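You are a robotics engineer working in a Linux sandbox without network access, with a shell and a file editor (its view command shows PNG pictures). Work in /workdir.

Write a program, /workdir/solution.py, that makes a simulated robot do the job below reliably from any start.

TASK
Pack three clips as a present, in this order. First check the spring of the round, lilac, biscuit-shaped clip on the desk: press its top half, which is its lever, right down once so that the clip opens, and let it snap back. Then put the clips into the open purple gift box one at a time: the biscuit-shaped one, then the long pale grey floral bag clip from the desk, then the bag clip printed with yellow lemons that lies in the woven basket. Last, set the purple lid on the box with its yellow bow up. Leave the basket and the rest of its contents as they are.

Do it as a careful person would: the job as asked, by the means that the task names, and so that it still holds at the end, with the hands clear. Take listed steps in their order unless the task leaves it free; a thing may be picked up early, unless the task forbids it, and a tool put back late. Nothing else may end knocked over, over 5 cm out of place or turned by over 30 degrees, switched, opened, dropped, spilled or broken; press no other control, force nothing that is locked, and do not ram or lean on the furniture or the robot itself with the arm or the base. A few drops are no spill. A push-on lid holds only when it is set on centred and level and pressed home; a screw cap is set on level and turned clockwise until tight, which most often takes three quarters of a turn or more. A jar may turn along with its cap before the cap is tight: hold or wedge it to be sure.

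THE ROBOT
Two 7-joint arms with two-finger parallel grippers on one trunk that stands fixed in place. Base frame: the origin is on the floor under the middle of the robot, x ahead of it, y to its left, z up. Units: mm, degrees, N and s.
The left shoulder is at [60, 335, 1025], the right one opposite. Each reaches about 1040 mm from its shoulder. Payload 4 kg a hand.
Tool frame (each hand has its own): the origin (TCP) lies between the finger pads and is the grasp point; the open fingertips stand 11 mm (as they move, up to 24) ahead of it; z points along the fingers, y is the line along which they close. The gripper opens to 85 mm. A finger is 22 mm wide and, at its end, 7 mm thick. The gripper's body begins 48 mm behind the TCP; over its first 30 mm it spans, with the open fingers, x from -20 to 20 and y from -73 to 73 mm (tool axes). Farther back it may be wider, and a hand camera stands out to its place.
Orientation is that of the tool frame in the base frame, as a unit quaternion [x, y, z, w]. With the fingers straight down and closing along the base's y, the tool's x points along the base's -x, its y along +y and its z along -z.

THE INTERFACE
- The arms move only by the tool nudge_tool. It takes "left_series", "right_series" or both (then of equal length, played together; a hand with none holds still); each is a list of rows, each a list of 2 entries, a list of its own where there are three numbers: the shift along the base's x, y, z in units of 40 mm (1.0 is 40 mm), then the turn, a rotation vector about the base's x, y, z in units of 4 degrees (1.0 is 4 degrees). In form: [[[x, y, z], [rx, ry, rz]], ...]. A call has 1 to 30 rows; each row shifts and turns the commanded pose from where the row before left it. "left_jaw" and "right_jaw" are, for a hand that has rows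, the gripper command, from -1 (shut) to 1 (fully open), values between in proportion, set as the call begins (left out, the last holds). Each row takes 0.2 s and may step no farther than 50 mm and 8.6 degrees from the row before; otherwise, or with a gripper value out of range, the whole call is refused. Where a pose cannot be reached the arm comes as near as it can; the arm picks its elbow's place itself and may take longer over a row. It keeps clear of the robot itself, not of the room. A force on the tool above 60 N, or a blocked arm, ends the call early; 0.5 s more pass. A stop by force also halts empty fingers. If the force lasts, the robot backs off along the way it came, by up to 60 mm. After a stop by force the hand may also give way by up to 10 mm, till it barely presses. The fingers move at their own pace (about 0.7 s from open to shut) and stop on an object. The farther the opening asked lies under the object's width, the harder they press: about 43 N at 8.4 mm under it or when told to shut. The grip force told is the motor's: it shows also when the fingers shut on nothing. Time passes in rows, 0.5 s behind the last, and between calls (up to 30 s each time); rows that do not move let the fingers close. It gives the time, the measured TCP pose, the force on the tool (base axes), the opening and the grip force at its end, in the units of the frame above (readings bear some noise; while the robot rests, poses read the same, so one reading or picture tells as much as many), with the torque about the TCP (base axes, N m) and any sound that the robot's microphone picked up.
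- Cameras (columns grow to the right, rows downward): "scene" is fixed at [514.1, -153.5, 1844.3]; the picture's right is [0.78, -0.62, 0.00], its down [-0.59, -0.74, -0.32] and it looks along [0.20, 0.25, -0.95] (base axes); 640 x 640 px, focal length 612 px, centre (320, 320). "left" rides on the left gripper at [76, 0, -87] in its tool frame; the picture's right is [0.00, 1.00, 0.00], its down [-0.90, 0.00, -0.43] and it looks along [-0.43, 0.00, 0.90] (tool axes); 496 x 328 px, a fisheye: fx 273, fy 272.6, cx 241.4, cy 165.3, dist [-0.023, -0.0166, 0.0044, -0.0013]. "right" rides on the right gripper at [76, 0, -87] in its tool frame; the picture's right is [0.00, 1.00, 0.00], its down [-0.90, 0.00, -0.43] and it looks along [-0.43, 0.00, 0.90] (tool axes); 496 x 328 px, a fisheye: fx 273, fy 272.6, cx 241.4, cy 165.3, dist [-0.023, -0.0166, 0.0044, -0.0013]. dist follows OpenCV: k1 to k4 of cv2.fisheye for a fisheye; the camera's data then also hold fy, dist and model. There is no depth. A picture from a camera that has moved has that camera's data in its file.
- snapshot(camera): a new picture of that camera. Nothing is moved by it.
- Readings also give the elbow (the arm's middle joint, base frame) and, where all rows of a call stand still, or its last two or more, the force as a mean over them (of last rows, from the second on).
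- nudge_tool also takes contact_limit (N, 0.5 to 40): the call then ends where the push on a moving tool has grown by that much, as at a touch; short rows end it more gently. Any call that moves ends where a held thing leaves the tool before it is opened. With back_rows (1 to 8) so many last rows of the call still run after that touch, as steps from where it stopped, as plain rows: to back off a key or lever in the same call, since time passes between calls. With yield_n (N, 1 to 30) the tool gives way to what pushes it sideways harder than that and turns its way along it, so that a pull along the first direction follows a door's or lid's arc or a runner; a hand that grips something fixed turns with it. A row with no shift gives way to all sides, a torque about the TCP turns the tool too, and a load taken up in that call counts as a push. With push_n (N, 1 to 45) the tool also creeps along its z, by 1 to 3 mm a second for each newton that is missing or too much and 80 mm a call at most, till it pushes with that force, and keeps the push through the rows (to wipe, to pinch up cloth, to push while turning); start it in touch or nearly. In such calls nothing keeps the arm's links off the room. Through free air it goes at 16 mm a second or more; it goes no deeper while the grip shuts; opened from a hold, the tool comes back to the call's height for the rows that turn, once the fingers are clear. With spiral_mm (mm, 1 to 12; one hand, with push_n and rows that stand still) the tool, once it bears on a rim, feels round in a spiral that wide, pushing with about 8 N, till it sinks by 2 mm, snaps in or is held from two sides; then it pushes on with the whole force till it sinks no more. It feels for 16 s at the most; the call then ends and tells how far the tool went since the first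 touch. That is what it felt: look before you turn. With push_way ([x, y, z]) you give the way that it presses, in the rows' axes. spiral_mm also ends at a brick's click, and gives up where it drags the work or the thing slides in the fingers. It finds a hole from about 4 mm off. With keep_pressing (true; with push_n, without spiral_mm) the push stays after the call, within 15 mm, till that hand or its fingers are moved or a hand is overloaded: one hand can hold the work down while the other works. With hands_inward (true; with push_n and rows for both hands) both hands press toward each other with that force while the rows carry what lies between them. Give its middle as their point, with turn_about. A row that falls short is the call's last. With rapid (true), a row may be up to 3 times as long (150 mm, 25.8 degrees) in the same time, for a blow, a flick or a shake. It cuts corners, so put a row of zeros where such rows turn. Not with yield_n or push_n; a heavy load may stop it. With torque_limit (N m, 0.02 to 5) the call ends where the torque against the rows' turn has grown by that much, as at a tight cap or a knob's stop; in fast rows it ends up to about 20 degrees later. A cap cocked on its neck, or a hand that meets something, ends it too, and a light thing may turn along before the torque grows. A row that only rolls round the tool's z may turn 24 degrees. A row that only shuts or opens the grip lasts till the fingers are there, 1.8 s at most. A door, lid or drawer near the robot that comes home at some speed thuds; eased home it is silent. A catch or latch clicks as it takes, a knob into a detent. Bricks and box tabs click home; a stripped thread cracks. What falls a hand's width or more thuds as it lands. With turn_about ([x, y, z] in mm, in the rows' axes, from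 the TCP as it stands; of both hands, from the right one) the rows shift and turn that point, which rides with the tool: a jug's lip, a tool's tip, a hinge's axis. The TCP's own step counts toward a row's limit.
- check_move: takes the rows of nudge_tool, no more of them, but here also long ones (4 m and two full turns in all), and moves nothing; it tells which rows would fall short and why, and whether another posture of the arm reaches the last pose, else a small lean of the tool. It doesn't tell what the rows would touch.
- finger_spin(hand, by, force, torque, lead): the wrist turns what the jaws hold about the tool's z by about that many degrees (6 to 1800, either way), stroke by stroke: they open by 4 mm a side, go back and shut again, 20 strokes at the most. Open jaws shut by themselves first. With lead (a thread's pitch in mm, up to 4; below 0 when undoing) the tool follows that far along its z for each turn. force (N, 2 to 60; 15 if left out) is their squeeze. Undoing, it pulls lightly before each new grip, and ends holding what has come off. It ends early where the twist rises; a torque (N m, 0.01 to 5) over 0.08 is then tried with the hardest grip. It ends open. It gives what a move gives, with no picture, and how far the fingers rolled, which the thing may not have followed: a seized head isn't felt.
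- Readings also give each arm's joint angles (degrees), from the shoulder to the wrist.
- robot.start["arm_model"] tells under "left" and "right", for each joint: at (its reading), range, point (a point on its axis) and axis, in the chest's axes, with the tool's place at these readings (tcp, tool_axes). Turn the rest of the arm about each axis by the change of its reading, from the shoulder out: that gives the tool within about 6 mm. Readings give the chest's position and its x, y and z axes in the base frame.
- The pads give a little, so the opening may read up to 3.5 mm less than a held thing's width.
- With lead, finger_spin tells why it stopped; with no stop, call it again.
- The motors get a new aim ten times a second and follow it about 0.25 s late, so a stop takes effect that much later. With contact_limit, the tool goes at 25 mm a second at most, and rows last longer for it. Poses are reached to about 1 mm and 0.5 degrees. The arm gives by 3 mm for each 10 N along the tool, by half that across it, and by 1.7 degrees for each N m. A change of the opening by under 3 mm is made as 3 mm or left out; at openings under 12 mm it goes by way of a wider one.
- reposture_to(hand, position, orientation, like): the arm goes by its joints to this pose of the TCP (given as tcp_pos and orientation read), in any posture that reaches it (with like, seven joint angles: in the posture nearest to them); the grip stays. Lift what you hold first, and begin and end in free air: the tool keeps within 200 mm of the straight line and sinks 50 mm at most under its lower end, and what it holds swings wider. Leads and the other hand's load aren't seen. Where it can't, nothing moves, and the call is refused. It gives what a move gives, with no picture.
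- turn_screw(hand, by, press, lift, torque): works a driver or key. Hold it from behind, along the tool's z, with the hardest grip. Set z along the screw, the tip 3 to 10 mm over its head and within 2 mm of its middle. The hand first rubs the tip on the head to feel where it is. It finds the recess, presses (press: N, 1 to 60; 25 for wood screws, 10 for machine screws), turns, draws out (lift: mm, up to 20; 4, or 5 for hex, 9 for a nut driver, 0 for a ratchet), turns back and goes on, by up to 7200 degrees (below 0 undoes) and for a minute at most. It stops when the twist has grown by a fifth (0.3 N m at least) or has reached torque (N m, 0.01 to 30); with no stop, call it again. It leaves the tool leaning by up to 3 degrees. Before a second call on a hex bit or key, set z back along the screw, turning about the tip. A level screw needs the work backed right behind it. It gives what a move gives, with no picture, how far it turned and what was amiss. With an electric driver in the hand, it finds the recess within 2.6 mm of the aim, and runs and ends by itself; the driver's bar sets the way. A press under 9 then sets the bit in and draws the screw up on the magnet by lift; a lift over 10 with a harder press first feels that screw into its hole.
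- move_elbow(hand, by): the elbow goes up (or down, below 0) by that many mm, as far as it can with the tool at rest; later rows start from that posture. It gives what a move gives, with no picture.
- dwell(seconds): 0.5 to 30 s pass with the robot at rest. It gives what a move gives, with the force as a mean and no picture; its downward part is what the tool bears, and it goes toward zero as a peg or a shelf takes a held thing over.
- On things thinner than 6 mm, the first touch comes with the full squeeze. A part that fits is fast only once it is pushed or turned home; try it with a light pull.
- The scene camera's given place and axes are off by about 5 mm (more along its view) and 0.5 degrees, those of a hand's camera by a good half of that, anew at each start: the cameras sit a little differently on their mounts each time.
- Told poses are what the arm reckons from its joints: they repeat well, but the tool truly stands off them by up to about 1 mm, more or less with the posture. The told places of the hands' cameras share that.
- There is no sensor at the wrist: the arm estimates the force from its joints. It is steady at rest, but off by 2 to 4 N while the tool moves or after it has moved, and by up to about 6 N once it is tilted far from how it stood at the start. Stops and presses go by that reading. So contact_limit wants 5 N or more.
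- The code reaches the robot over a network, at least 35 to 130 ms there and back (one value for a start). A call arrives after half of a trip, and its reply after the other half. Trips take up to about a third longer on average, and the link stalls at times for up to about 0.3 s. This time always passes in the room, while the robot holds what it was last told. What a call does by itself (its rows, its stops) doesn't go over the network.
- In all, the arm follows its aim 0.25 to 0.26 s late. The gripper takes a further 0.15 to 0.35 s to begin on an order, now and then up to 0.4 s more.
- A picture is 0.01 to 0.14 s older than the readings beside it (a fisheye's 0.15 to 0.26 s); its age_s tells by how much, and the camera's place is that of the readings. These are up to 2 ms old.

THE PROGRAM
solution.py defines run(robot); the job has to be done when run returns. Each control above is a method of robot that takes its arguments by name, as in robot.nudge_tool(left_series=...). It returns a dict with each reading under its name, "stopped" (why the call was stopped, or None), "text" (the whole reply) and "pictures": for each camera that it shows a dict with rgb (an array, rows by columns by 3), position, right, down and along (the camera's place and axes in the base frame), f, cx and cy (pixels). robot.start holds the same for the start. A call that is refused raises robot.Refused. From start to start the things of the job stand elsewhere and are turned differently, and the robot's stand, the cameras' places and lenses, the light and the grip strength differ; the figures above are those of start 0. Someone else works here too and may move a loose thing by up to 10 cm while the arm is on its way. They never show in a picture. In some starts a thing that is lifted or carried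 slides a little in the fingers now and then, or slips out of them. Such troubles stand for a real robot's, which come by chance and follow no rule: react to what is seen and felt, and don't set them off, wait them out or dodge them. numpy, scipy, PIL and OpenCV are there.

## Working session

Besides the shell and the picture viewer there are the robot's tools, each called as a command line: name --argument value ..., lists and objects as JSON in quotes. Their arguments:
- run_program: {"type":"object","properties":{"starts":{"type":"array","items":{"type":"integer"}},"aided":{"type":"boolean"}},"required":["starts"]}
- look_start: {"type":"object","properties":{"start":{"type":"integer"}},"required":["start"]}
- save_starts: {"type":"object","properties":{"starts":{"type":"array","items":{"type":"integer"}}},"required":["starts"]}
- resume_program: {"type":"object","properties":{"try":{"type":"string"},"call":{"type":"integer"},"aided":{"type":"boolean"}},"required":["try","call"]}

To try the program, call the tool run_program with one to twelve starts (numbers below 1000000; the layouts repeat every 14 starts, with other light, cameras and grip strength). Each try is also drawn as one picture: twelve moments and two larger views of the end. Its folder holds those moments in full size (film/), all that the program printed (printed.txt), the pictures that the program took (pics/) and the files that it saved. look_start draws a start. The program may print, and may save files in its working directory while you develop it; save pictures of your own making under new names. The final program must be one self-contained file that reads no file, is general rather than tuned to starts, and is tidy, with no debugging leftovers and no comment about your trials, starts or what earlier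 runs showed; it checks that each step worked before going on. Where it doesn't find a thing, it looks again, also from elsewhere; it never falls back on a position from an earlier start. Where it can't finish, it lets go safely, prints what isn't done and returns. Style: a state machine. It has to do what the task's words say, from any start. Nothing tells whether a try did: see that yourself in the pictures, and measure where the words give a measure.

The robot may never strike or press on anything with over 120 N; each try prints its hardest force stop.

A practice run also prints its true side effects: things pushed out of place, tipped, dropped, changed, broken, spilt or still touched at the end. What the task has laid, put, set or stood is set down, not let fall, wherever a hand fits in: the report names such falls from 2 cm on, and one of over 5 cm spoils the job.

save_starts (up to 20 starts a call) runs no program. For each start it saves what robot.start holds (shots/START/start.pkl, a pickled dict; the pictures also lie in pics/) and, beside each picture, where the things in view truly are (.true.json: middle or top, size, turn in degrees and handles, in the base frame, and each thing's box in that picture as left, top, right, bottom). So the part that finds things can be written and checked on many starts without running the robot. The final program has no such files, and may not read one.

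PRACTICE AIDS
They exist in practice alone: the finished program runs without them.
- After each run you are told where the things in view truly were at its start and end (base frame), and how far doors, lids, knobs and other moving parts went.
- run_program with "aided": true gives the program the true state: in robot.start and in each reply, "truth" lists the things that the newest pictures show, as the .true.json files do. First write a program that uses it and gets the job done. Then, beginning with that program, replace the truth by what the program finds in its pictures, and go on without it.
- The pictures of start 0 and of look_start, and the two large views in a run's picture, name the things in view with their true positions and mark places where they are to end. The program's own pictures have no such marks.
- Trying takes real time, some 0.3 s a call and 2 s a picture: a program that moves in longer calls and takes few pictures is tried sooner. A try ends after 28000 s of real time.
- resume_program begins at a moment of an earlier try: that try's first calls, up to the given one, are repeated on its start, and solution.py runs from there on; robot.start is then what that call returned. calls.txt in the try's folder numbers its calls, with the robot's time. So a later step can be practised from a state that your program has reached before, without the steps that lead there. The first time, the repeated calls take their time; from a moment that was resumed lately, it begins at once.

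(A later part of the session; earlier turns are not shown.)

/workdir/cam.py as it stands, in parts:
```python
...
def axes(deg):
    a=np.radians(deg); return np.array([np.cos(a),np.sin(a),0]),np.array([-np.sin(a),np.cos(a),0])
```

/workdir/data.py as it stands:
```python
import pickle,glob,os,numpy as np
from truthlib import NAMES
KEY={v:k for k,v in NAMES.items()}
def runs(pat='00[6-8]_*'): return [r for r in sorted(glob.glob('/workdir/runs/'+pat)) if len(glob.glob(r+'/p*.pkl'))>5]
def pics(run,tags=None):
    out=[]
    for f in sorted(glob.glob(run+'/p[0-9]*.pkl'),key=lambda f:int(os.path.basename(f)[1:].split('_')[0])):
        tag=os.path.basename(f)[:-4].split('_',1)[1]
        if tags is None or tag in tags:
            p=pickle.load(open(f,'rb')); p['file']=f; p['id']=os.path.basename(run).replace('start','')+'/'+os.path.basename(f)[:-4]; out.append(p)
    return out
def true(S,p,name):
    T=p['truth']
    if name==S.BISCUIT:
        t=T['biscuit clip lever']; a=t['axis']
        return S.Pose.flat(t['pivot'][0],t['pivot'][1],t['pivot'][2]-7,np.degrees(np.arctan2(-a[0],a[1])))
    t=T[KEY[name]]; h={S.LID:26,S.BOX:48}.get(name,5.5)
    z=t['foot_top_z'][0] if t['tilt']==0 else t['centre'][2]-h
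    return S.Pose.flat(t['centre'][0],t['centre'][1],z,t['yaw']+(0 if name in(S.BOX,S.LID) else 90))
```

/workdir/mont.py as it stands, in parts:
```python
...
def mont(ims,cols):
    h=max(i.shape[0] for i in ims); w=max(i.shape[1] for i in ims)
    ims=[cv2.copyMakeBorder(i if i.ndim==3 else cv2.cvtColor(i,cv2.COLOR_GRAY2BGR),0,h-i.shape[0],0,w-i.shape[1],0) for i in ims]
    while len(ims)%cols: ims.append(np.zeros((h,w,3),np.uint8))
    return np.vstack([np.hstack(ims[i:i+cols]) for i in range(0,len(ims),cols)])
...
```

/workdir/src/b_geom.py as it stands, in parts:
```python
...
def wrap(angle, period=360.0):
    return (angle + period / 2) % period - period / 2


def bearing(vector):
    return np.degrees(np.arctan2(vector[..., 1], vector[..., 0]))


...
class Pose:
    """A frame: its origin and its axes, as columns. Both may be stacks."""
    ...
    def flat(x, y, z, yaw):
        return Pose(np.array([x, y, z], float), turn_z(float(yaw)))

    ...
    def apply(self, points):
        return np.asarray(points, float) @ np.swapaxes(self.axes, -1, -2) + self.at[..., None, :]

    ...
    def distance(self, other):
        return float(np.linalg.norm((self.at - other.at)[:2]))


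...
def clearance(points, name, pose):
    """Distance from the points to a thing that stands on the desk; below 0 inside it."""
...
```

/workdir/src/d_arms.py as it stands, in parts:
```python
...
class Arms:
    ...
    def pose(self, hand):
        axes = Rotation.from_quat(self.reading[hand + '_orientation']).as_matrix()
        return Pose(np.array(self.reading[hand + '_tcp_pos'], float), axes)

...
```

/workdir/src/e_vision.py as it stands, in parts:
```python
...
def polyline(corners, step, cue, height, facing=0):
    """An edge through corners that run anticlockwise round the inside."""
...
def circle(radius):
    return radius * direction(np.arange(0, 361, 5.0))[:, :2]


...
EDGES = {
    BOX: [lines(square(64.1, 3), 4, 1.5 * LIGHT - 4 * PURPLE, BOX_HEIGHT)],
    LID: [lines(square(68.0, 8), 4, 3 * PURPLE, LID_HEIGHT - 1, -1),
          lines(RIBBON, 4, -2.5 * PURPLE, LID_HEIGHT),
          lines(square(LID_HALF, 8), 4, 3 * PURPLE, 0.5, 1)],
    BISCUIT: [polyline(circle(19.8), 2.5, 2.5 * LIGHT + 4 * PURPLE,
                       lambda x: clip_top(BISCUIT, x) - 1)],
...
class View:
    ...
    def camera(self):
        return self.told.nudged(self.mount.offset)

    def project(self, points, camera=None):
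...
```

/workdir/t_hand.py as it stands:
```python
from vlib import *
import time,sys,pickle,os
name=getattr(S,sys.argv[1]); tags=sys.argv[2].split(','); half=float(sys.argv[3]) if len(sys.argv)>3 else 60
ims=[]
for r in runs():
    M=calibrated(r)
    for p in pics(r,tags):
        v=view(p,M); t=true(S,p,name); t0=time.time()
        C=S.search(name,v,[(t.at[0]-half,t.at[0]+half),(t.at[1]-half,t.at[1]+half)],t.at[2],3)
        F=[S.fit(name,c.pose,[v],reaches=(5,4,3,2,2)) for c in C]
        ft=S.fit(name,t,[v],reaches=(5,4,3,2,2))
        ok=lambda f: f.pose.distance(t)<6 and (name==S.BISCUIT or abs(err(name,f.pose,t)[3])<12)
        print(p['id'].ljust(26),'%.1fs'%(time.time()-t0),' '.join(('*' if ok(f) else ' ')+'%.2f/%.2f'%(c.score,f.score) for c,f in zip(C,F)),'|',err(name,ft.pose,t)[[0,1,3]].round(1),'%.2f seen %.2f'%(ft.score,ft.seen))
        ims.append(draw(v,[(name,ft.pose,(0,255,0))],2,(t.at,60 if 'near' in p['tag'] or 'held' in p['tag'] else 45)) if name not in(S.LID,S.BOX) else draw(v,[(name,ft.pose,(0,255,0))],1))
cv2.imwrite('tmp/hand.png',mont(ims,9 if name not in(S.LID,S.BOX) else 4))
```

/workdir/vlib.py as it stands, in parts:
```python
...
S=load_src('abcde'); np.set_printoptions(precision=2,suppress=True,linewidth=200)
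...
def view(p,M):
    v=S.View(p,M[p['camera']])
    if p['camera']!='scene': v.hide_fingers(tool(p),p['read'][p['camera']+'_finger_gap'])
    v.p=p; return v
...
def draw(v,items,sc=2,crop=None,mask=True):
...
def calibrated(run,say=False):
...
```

View /workdir/tmp/hand_grey.png

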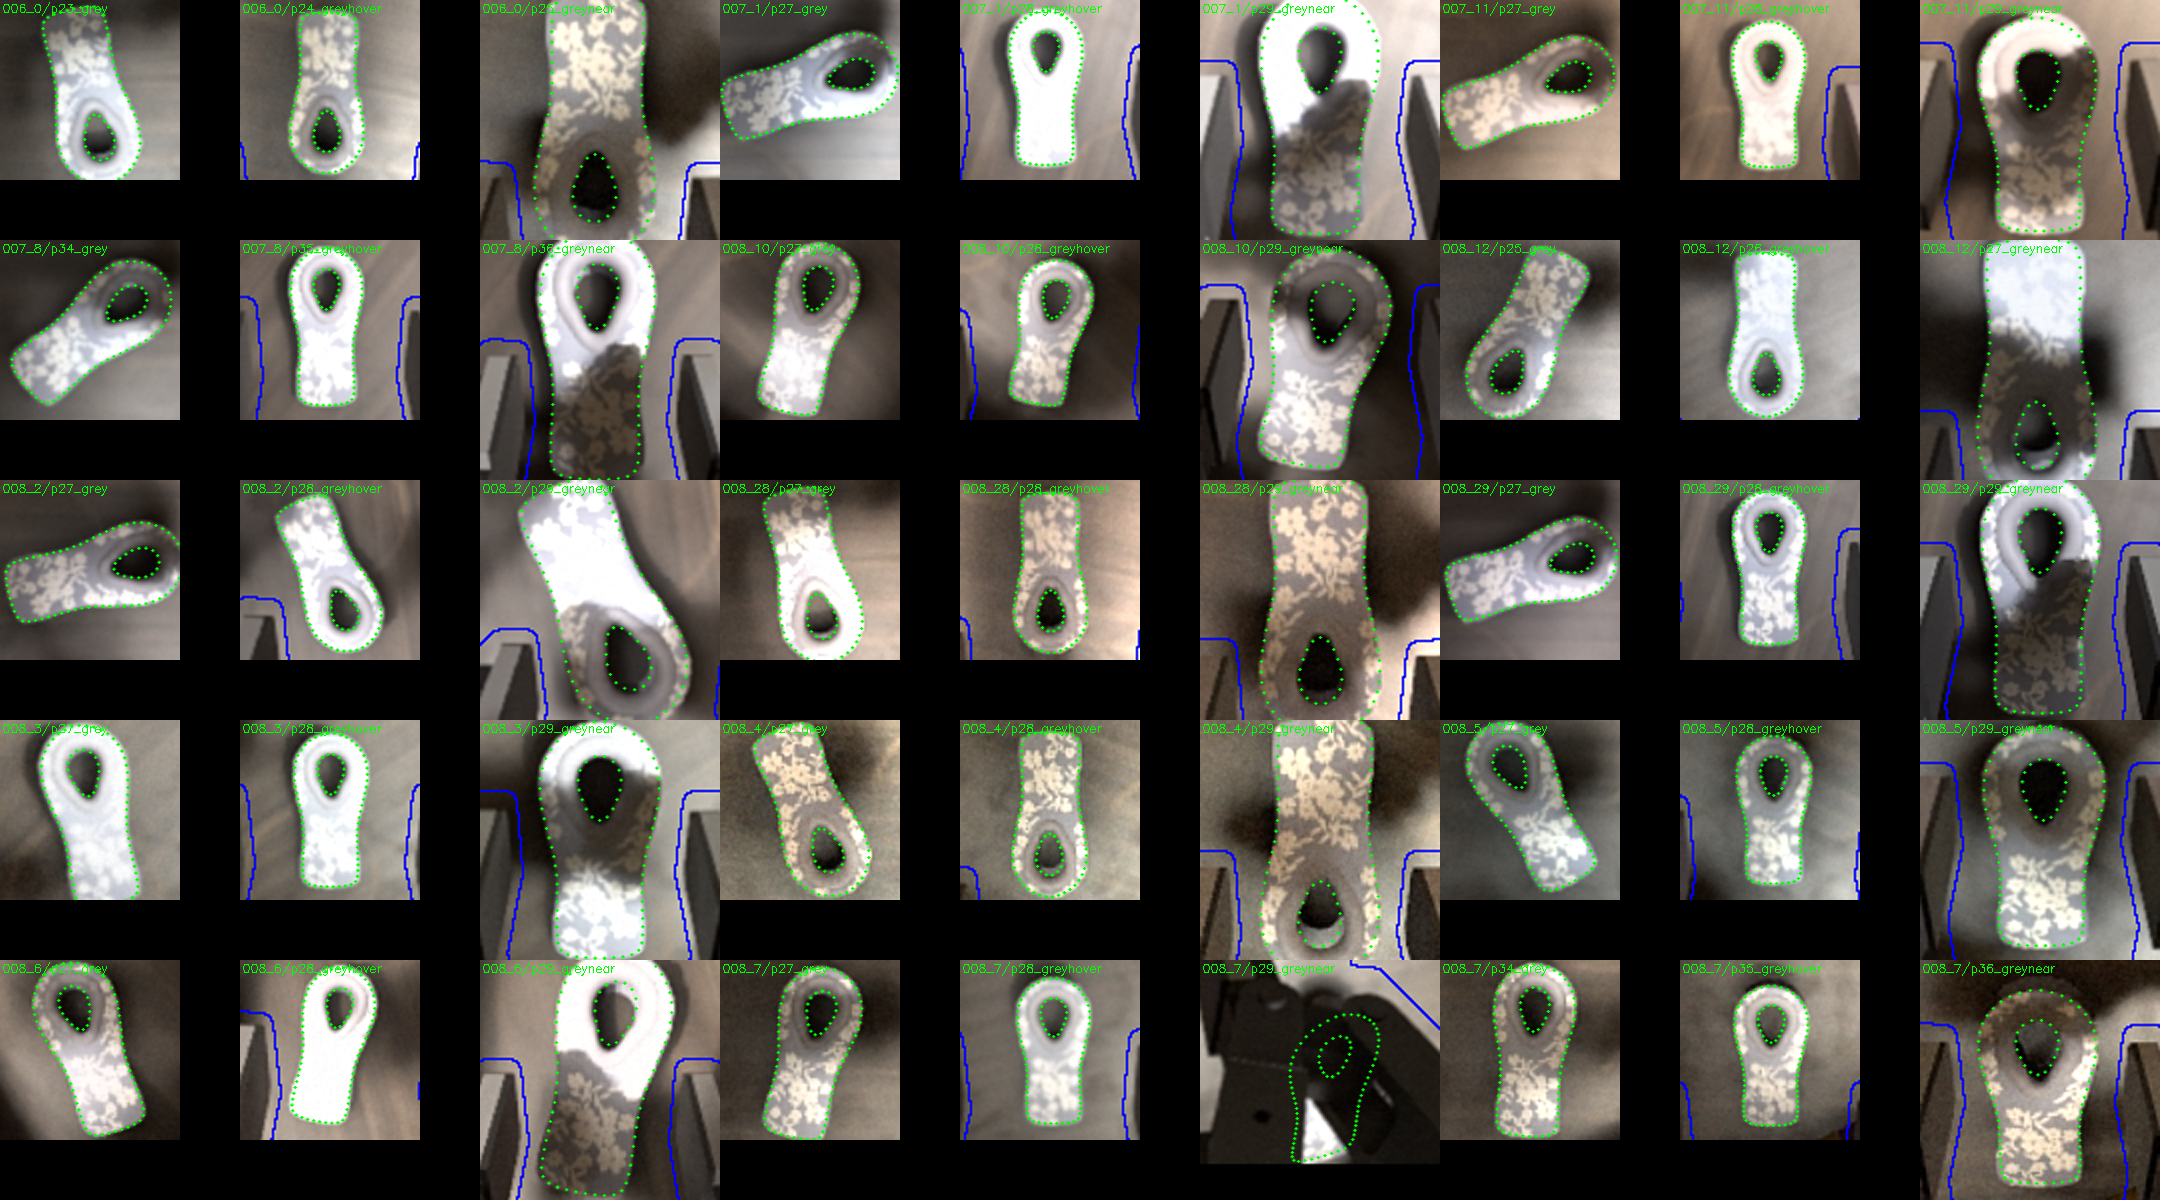

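```bash
cd /workdir && python t_hand.py BISCUIT biscuit,presshover,pressready,biscuithover,biscuitnear 120 | cut -c1-120 | awk 'NR%2==0 || !/\*/'; cp tmp/hand.png tmp/hand_b.png
```

```text
006_0/p09_presshover       0.0s *0.76/0.66  0.35/0.27  0.31/0.25 | [ 1.8 -1.1  0.3] 0.64 seen 1.00
006_0/p14_biscuit          0.0s *0.78/0.67  0.40/0.36  0.31/0.27 | [ 1.4 -0.3  0.4] 0.68 seen 1.00
006_0/p16_biscuitnear      0.0s *0.79/0.64 *0.35/0.22  0.34/0.22 | [-0.7 -0.4 -1.3] 0.53 seen 1.00
007_1/p13_presshover       0.0s *0.77/0.68  0.33/0.29  0.33/0.29 | [0.1 0.2 0. ] 0.60 seen 1.00
007_1/p18_biscuit          0.0s *0.77/0.64  0.45/0.36  0.26/0.25 | [ 0.3 -0.1 -0.1] 0.64 seen 1.00
007_1/p20_biscuitnear      0.0s *0.75/0.54 *0.36/0.47  0.33/0.23 | [0.7 0.9 5.7] 0.53 seen 1.00
007_11/p13_presshover      0.0s *0.72/0.60  0.34/0.35  0.29/0.32 | [ 0.8 -0.3 -0.2] 0.54 seen 1.00
007_11/p18_biscuit         0.0s *0.77/0.63  0.41/0.36 *0.29/0.65 | [-0.5  0.2 -0.4] 0.63 seen 1.00
007_11/p20_biscuitnear     0.0s *0.80/0.69 *0.30/0.52  0.29/0.20 | [ 1.   0.4 -3.3] 0.48 seen 1.00
007_8/p13_presshover       0.0s *0.77/0.72  0.34/0.31  0.31/0.31 | [-0.2  0.6 -0. ] 0.60 seen 1.00
007_8/p14_pressready       0.0s  0.34/0.27  0.32/0.17  0.29/0.13 | [0. 0. 0.] 0.00 seen 0.00
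007_8/p18_biscuit          0.0s *0.77/0.65  0.35/0.39  0.34/0.43 | [ 0.6 -0.1  0. ] 0.66 seen 1.00
007_8/p20_biscuitnear      0.0s  0.33/0.23  0.32/0.21  0.31/0.26 | [0. 0. 0.] 0.00 seen 0.00
007_8/p26_biscuithover     0.0s *0.76/0.68  0.35/0.29  0.33/0.29 | [ 0.1 -0.4 -0. ] 0.60 seen 1.00
008_10/p08_biscuit         0.0s *0.77/0.63 *0.26/0.63 *0.26/0.63 | [ 0.1 -0.3  0.1] 0.63 seen 1.00
008_10/p14_pressready      0.0s *0.48/0.56  0.23/0.14  0.19/0.17 | [-1.6 -0.4  1.6] 0.53 seen 0.62
008_10/p19_biscuithover    0.0s *0.77/0.68 *0.33/0.67  0.22/0.32 | [ 0.7 -0.1  0.3] 0.68 seen 1.00
008_12/p08_biscuit         0.0s *0.78/0.71  0.39/0.35  0.31/0.17 | [-0.5  1.5 -0.1] 0.71 seen 1.00
008_12/p12_pressready      0.0s *0.49/0.39  0.27/0.09  0.24/0.11 | [1.7 1.  1.5] 0.43 seen 0.88
008_12/p17_biscuithover    0.0s *0.78/0.78  0.39/0.38  0.29/0.30 | [ 0.4 -0.2 -0.1] 0.74 seen 1.00
008_13/p08_biscuit         0.0s *0.79/0.71  0.36/0.32  0.35/0.34 | [ 0.2 -0.3 -0.4] 0.71 seen 1.00
008_13/p14_pressready      0.0s  0.40/0.32  0.35/0.23  0.33/0.22 | [ 1. -1. -0.] 0.01 seen 0.18
008_13/p19_biscuithover    0.0s *0.78/0.78  0.42/0.39  0.30/0.40 | [ 0.4 -0.7 -0.2] 0.68 seen 1.00
008_13/p26_biscuit         0.0s *0.63/0.53  0.42/0.34  0.34/0.29 | [ 0.7 -0.8 -0.1] 0.53 seen 1.00
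008_2/p13_presshover       0.0s *0.73/0.61  0.32/0.36  0.29/0.39 | [-0.3 -0.5 -0.2] 0.54 seen 1.00
008_2/p18_biscuit          0.0s *0.77/0.61  0.29/0.28  0.26/0.32 | [ 0.2  0.8 -0.2] 0.63 seen 1.00
008_2/p20_biscuitnear      0.0s *0.59/0.39  0.30/0.14  0.26/0.12 | [ 0.8 -1.   2.9] 0.42 seen 1.00
008_28/p13_presshover      0.0s *0.75/0.62  0.36/0.27  0.30/0.24 | [ 0.6 -0.2  0.2] 0.57 seen 1.00
008_28/p18_biscuit         0.0s *0.78/0.62  0.41/0.33  0.39/0.29 | [-0.1  0.5 -0.1] 0.62 seen 1.00
008_28/p20_biscuitnear     0.0s *0.80/0.66  0.46/0.34 *0.34/0.18 | [-0.3  0.4  1.1] 0.52 seen 1.00
008_29/p13_presshover      0.0s *0.78/0.67  0.40/0.31  0.33/0.30 | [-0.3 -1.   0. ] 0.64 seen 1.00
008_29/p18_biscuit         0.0s *0.79/0.69  0.44/0.38  0.36/0.33 | [-0.2 -0.2  0. ] 0.68 seen 1.00
008_29/p20_biscuitnear     0.0s *0.76/0.48  0.34/0.24 *0.33/0.46 | [0.4 0.1 4.4] 0.53 seen 1.00
008_3/p13_presshover       0.0s *0.74/0.68  0.33/0.29  0.29/0.26 | [ 0.1  0.5 -0.3] 0.56 seen 1.00
008_3/p18_biscuit          0.0s *0.76/0.64  0.34/0.27  0.31/0.20 | [-0.5  0.6  0.1] 0.64 seen 1.00
008_3/p20_biscuitnear      0.0s *0.79/0.61  0.41/0.28  0.30/0.21 | [0.9 0.4 3. ] 0.45 seen 1.00
008_4/p13_presshover       0.0s *0.78/0.64  0.40/0.39  0.31/0.33 | [-0.2  1.1  0. ] 0.73 seen 1.00
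008_4/p18_biscuit          0.0s *0.80/0.71  0.28/0.33 *0.28/0.71 | [-0.3  1.3 -0.1] 0.71 seen 1.00
008_4/p20_biscuitnear      0.0s *0.75/0.50  0.33/0.31 *0.33/0.52 | [ 0.6  0.8 -4.8] 0.55 seen 1.00
008_5/p13_presshover       0.0s *0.77/0.59  0.35/0.48  0.34/0.43 | [ 0.6  0.  -0. ] 0.68 seen 1.00
008_5/p18_biscuit          0.0s *0.80/0.69  0.36/0.41 *0.26/0.67 | [ 0.2 -0.5 -0.1] 0.69 seen 1.00
008_5/p20_biscuitnear      0.0s *0.74/0.44  0.40/0.44  0.31/0.33 | [-0.1 -1.   0.1] 0.40 seen 1.00
008_6/p13_presshover       0.0s *0.78/0.72 *0.24/0.72 *0.22/0.72 | [-0.1  1.1 -0. ] 0.66 seen 1.00
008_6/p18_biscuit          0.0s *0.80/0.75  0.24/0.18 *0.21/0.75 | [-0.1  0.8 -0.1] 0.74 seen 1.00
008_6/p20_biscuitnear      0.0s *0.80/0.55  0.29/0.16  0.27/0.17 | [0.2 0.6 0.5] 0.50 seen 1.00
008_7/p13_presshover       0.0s *0.75/0.73  0.21/0.21  0.20/0.20 | [0.6 0.2 0.1] 0.60 seen 1.00
008_7/p18_biscuit          0.0s *0.77/0.68  0.27/0.22  0.25/0.25 | [-0.1 -0.2 -0.2] 0.68 seen 1.00
008_7/p20_biscuitnear      0.0s *0.80/0.58  0.32/0.19 *0.32/0.25 | [ 0.3  0.1 -0.3] 0.53 seen 1.00
008_9/p13_presshover       0.0s *0.76/0.65  0.33/0.27  0.33/0.30 | [ 0.1  0.2 -0. ] 0.57 seen 1.00
008_9/p18_biscuit          0.0s *0.78/0.63  0.36/0.34  0.35/0.34 | [0.  0.6 0.5] 0.64 seen 1.00
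008_9/p20_biscuitnear      0.0s *0.81/0.69  0.39/0.25  0.38/0.26 | [ 0.4 -0.3  1.1] 0.50 seen 1.00
```

View /workdir/tmp/hand_b.png

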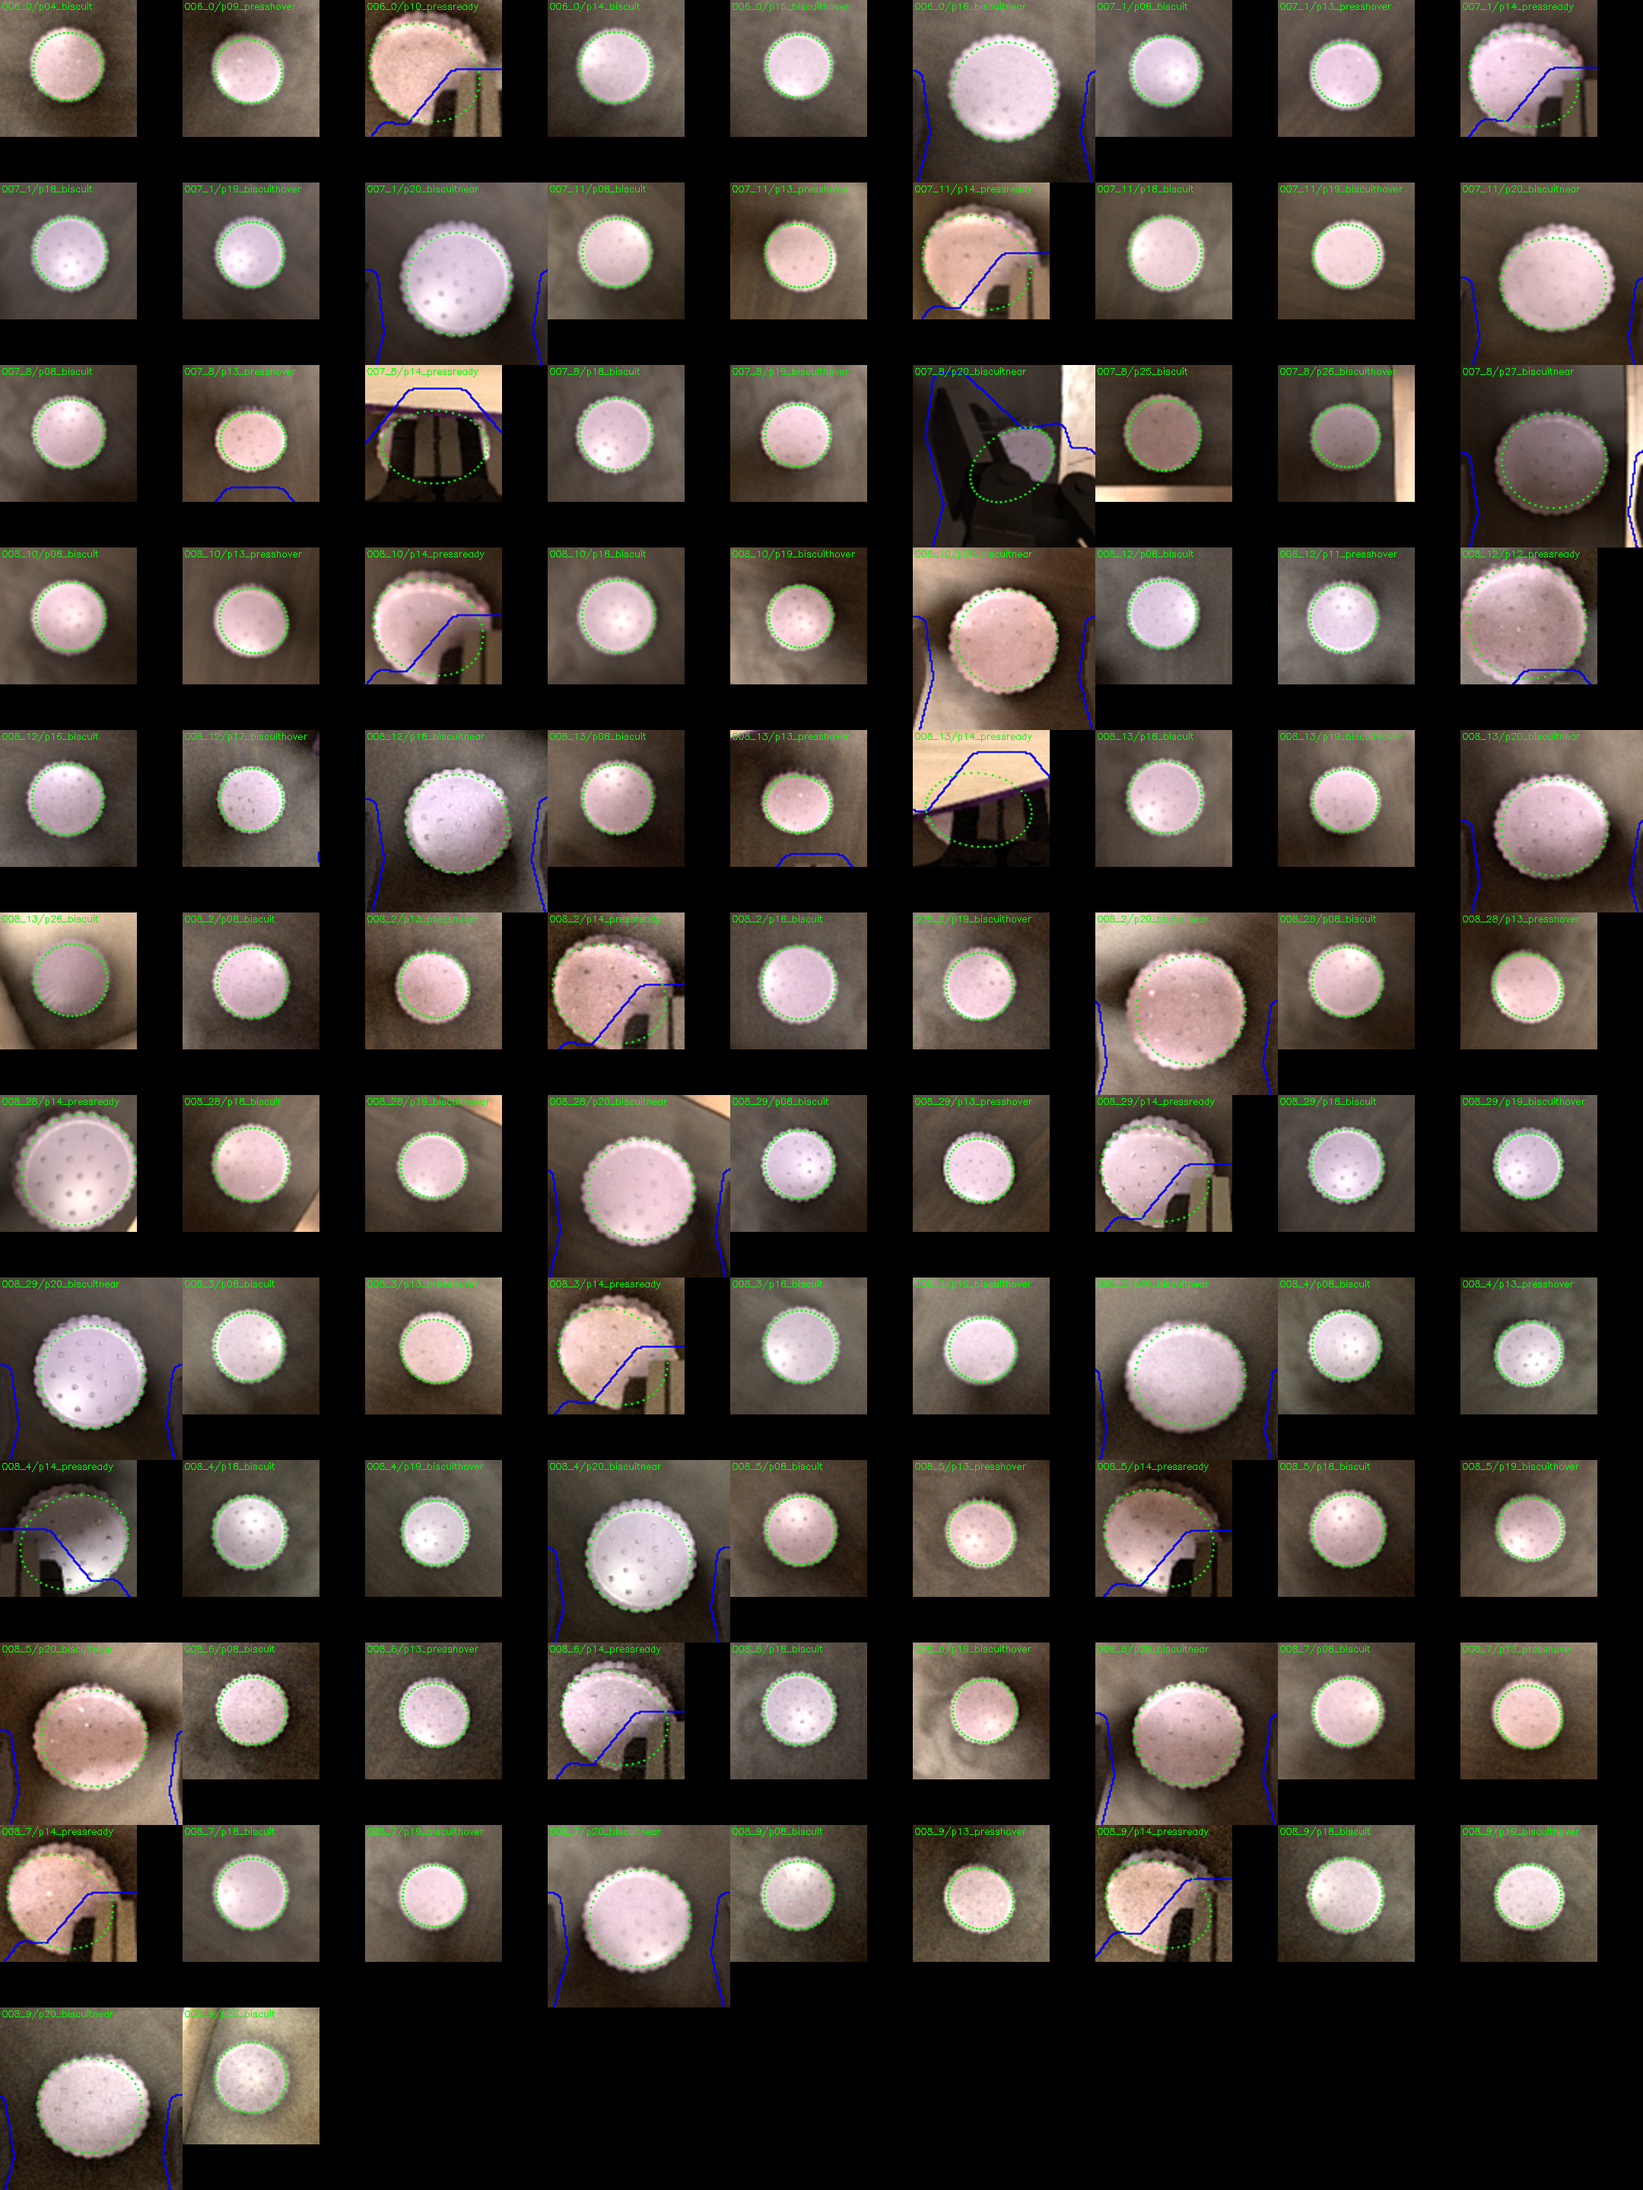

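```bash
cd /workdir && sed -i 's/circle(19.8)/circle(21.2)/' src/e_vision.py && cat > t_tail.py <<'E'
from vlib import *
ims=[]
for r in runs():
    M=calibrated(r); P=pics(r,('biscuitside',)); t=true(S,P[0],S.BISCUIT)
    V=[view(p,M) for p in P if true(S,p,S.BISCUIT).distance(t)<2]
    for v in V:
        i=draw(v,[],4,(t.at+S.UP*8,36))
        uv=np.round(v.project(t.at+S.UP*8)).astype(int)-36
        for u in (v.project(t.apply(S.EDGES[S.BISCUIT][0].points))[::2]-uv+.5)*4-.5: cv2.circle(i,tuple(np.round(u).astype(int).tolist()),1,(0,255,0),-1)
        u=(v.project(t.apply([21,0,14]))[0]-uv+.5)*4-.5; cv2.circle(i,tuple(np.round(u).astype(int).tolist()),3,(0,0,255),-1)
        ims.append(i)
cv2.imwrite('tmp/tail.png',mont(ims[:48],8))
E
python t_tail.py
```

```text
(no output)
```

View /workdir/tmp/tail.png

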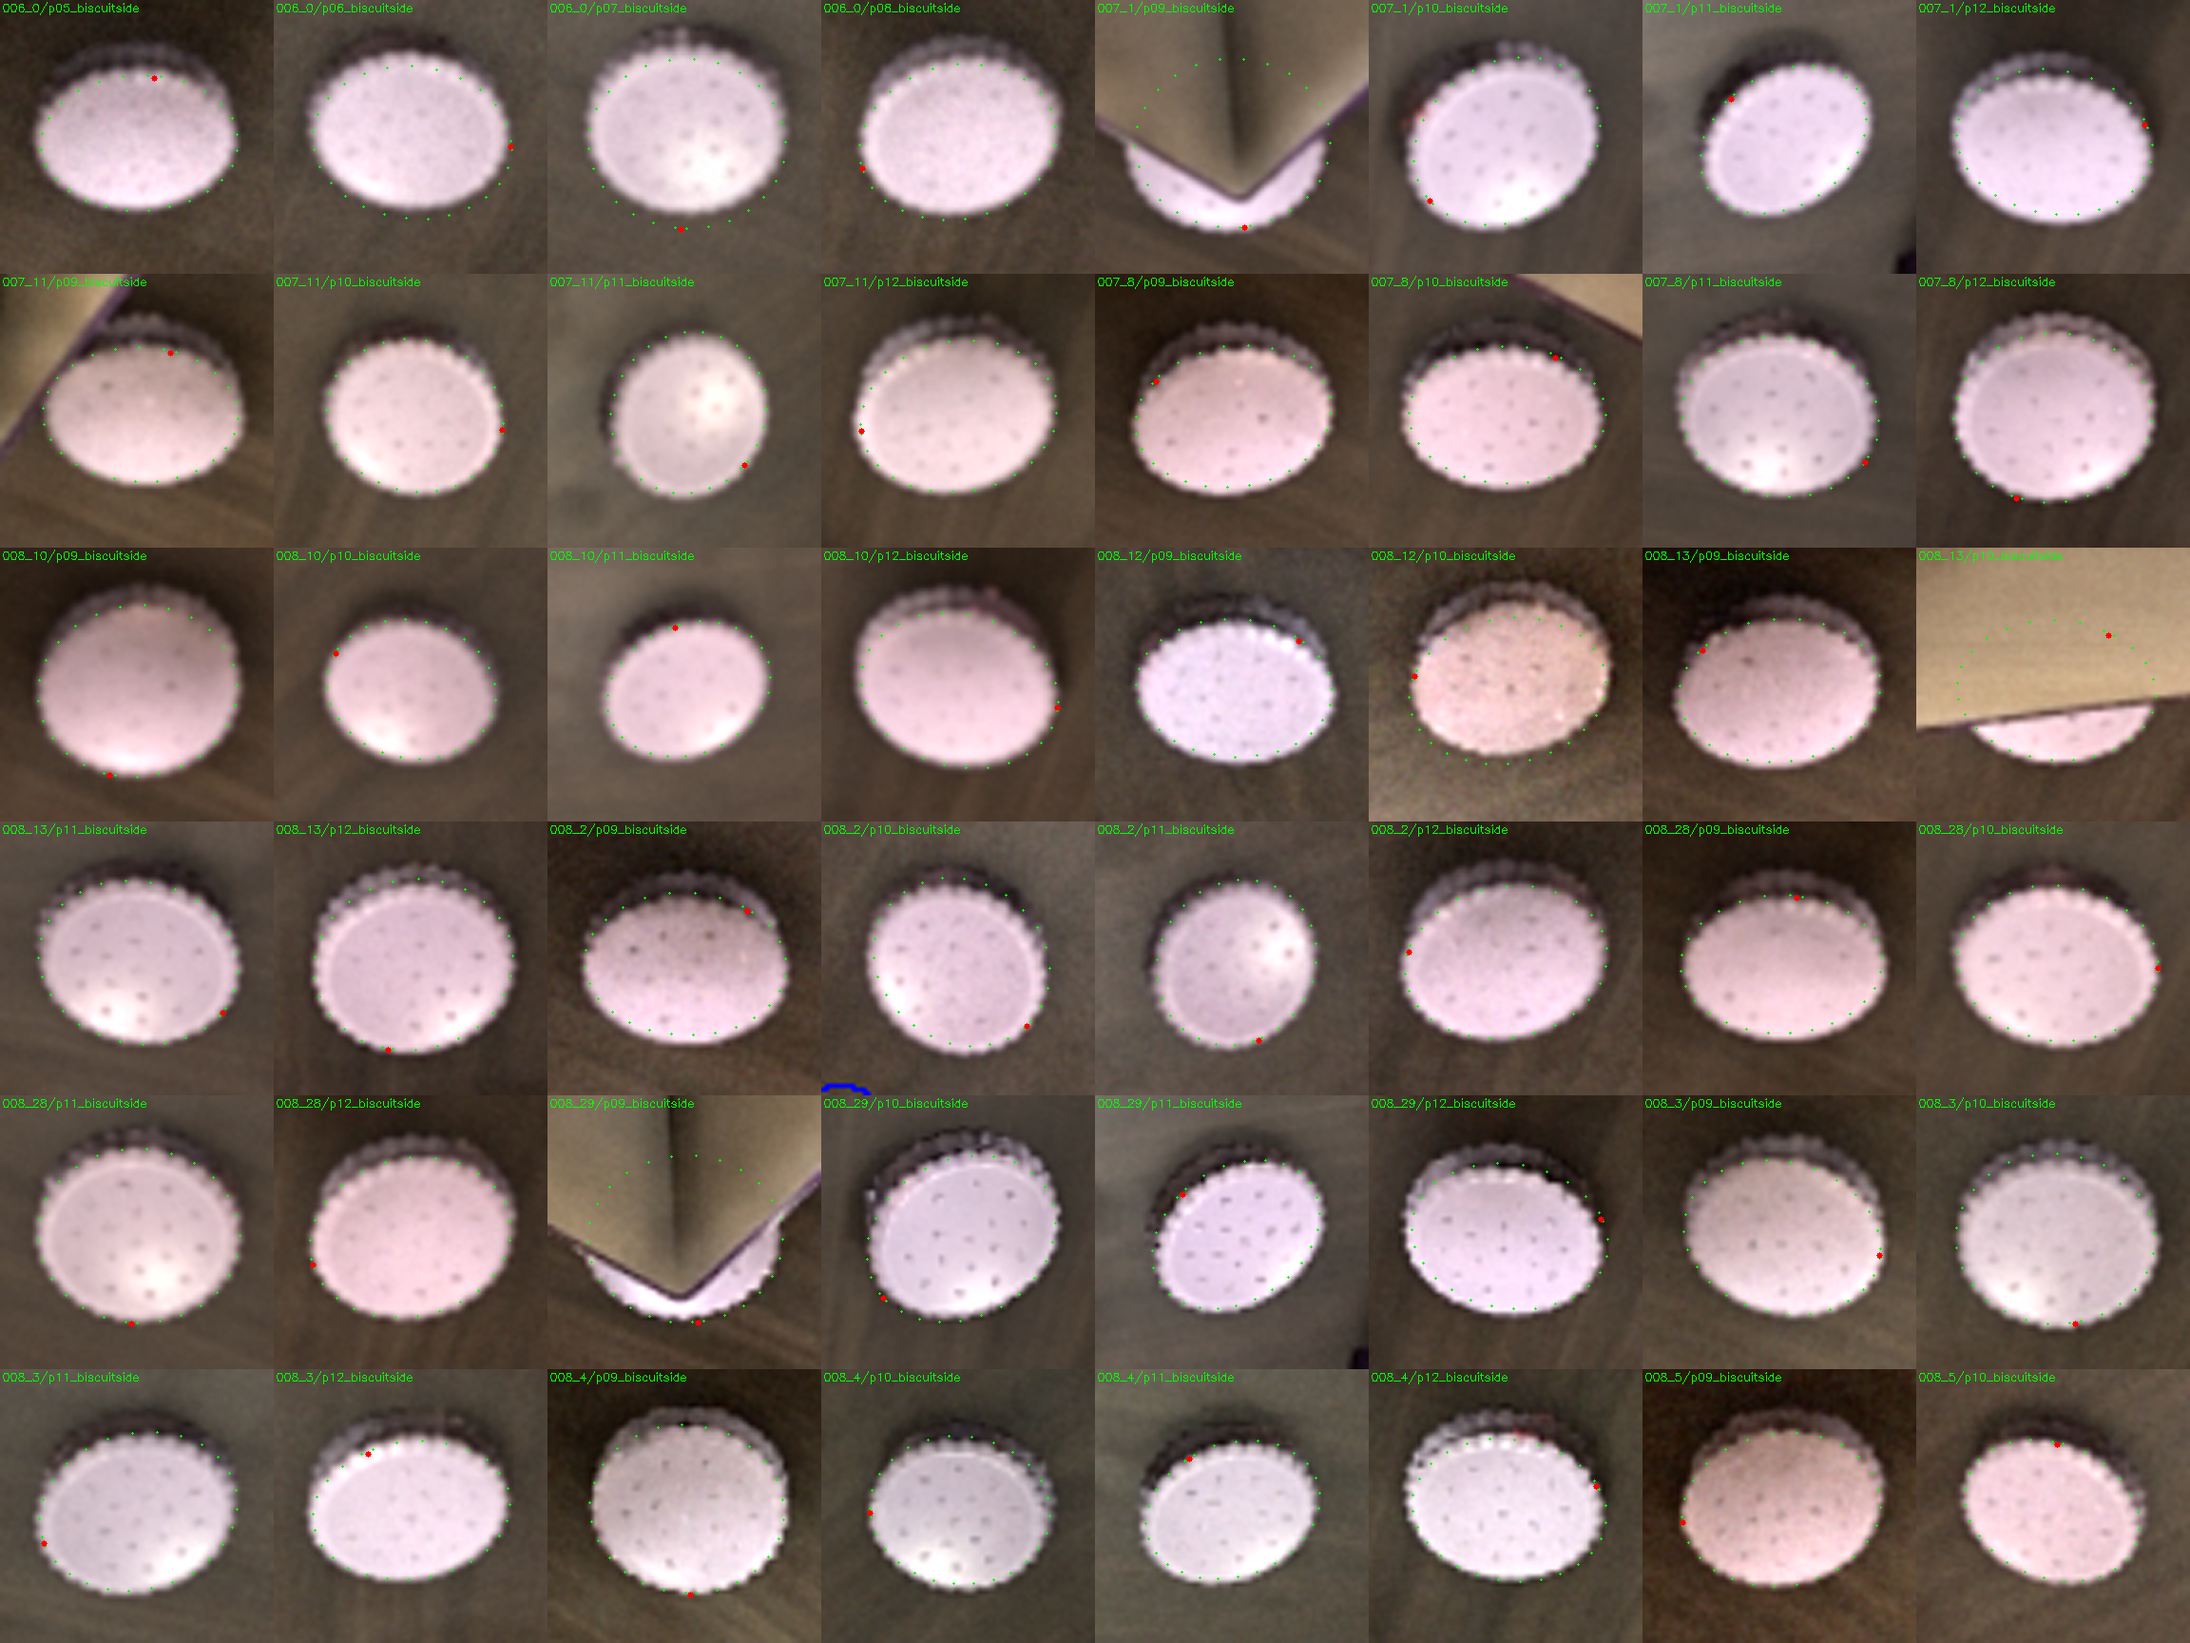

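```bash
cd /workdir && cat > t_tail.py <<'E'
from vlib import *
import itertools
S.EDGES['lever']=[S.polyline(S.circle(21.0),2,2.5*S.LIGHT+2*S.PURPLE,0.0)]
def blocked(v,t,box):
    pts=np.linspace(t.at+S.UP*10,v.camera.at,60)
    return S.clearance(pts,S.BOX,box).min()<14
def tail(V,t):
    s=S.fit('lever',S.Pose.flat(t.at[0],t.at[1],770.5,0),V,freedom=(5,5,1.5,12,12,.01),reaches=(6,4,3,2,2,2))
    return S.wrap(S.bearing(-s.pose.axes[:,2])-t.yaw),s.pose.tilt,s.score,s.pose.at[2]
for r in runs():
    M=calibrated(r); P=pics(r,('biscuitside',)); t=true(S,P[0],S.BISCUIT)
    V=[view(p,M) for p in P if true(S,p,S.BISCUIT).distance(t)<2]
    V=[v for v in V if not blocked(v,t,true(S,v.p,S.BOX))]
    print(r[-11:],len(V),'all %.0f tilt %.1f sc %.2f z %.1f'%tail(V,t),'| single',' '.join('%4.0f/%.1f'%tail([v],t)[:2] for v in V),'| pairs',' '.join('%4.0f'%tail(list(c),t)[0] for c in itertools.combinations(V,2)))
    Q=pics(r,('pressready','pressed','released'))
    print('      press', [ '%.0f/%.1f/%.2f'%tail([view(p,M)],t)[:3] for p in Q])
E
python t_tail.py
```

```text
/006_start0 4 all -3 tilt 6.1 sc 0.90 z 768.4 | single   -2/6.2   -1/7.9   -8/6.0   -5/7.0 | pairs   -5   -9    1  -10    0    1
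      press ['31/3.3/0.72', '176/11.6/0.74', '-1/6.9/0.83']
/007_start1 3 all 6 tilt 6.2 sc 0.92 z 772.1 | single   17/6.1    9/6.2    1/5.4 | pairs   10    8    3
      press ['-19/8.8/0.67', '-74/20.2/0.80', '7/4.0/0.80']
007_start11 3 all -1 tilt 7.5 sc 0.92 z 771.3 | single   -6/8.0   -9/7.7    4/7.4 | pairs   -8    1    3
      press ['38/1.1/0.79', '174/14.3/0.71', '-11/3.9/0.82']
/007_start8 3 all 2 tilt 6.2 sc 0.91 z 771.2 | single    7/6.7   -3/6.6   -9/6.1 | pairs    4    5   -5
      press ['-81/0.0/0.00', '-81/0.0/0.00', '17/13.6/0.76']
008_start10 4 all 5 tilt 5.9 sc 0.89 z 770.9 | single   -1/6.9    2/5.6   13/5.8    2/5.0 | pairs    4   11    0    9    2    4
      press ['-44/18.5/0.75', '163/12.1/0.66', '-6/3.1/0.81']
008_start12 2 all -7 tilt 6.6 sc 0.92 z 770.2 | single   -7/6.9   -2/7.7 | pairs   -7
      press ['-24/8.1/0.70', '-172/9.5/0.64', '-23/11.6/0.71']
008_start13 3 all 1 tilt 6.4 sc 0.91 z 771.4 | single    5/6.3   -1/7.0  -14/6.8 | pairs    4    0   -4
      press ['-122/0.1/0.01', '-76/0.0/0.00', '15/7.0/0.80']
/008_start2 4 all -4 tilt 7.0 sc 0.93 z 772.2 | single   -5/6.5   -9/7.8   -5/7.9    5/7.7 | pairs   -5   -6   -1  -10   -1    3
      press ['-10/6.2/0.76', '173/16.2/0.66', '-12/3.7/0.84']
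008_start28 4 all -6 tilt 6.5 sc 0.93 z 771.5 | single   -8/5.9   -8/7.7  -10/7.1    2/7.1 | pairs   -9   -9   -4   -9   -4   -0
      press ['-152/1.4/0.05', '-102/1.4/0.07', '39/0.7/0.06']
008_start29 3 all 0 tilt 6.3 sc 0.94 z 770.8 | single   -3/5.2    7/7.1    2/5.9 | pairs    2   -0    1
      press ['-77/10.3/0.94', '-88/17.4/0.85', '1/5.7/0.86']
/008_start3 4 all 2 tilt 6.4 sc 0.92 z 771.3 | single   -4/6.4    7/6.4    3/7.8    8/6.3 | pairs   -2   -2    0    5    8    7
      press ['-3/4.8/0.76', '167/12.3/0.76', '-58/9.6/0.75']
/008_start4 4 all -1 tilt 6.6 sc 0.92 z 770.9 | single    8/6.7   -5/5.8    5/6.9    2/5.9 | pairs   -6    4    2   -2   -2    2
      press ['63/14.2/0.82', '-168/12.8/0.71', '-4/6.5/0.81']
/008_start5 4 all 2 tilt 6.4 sc 0.91 z 771.1 | single    4/6.6   -7/6.0    2/7.0  -13/5.8 | pairs    4    5    2    2   -8   -1
      press ['-1/6.1/0.78', '-179/13.4/0.67', '7/4.2/0.84']
/008_start6 4 all -1 tilt 6.3 sc 0.93 z 770.4 | single   -3/5.4   -8/6.3    3/6.8    5/6.0 | pairs   -5    1    3   -5    0    1
      press ['17/5.3/0.78', '-57/24.6/0.75', '7/7.0/0.85']
/008_start7 4 all 3 tilt 5.8 sc 0.91 z 771.7 | single   -3/6.8   16/6.0    8/7.2    3/4.9 | pairs   -1    2   -3    8    8    6
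      press ['6/4.5/0.70', '169/14.3/0.74', '-66/13.9/0.89']
/008_start9 4 all -2 tilt 6.0 sc 0.92 z 771.7 | single    6/5.6   -5/6.4   -9/6.9   -6/6.7 | pairs    0   -0    2   -6   -5   -5
      press ['4/5.8/0.80', '161/11.8/0.79', '-11/5.5/0.83']
```

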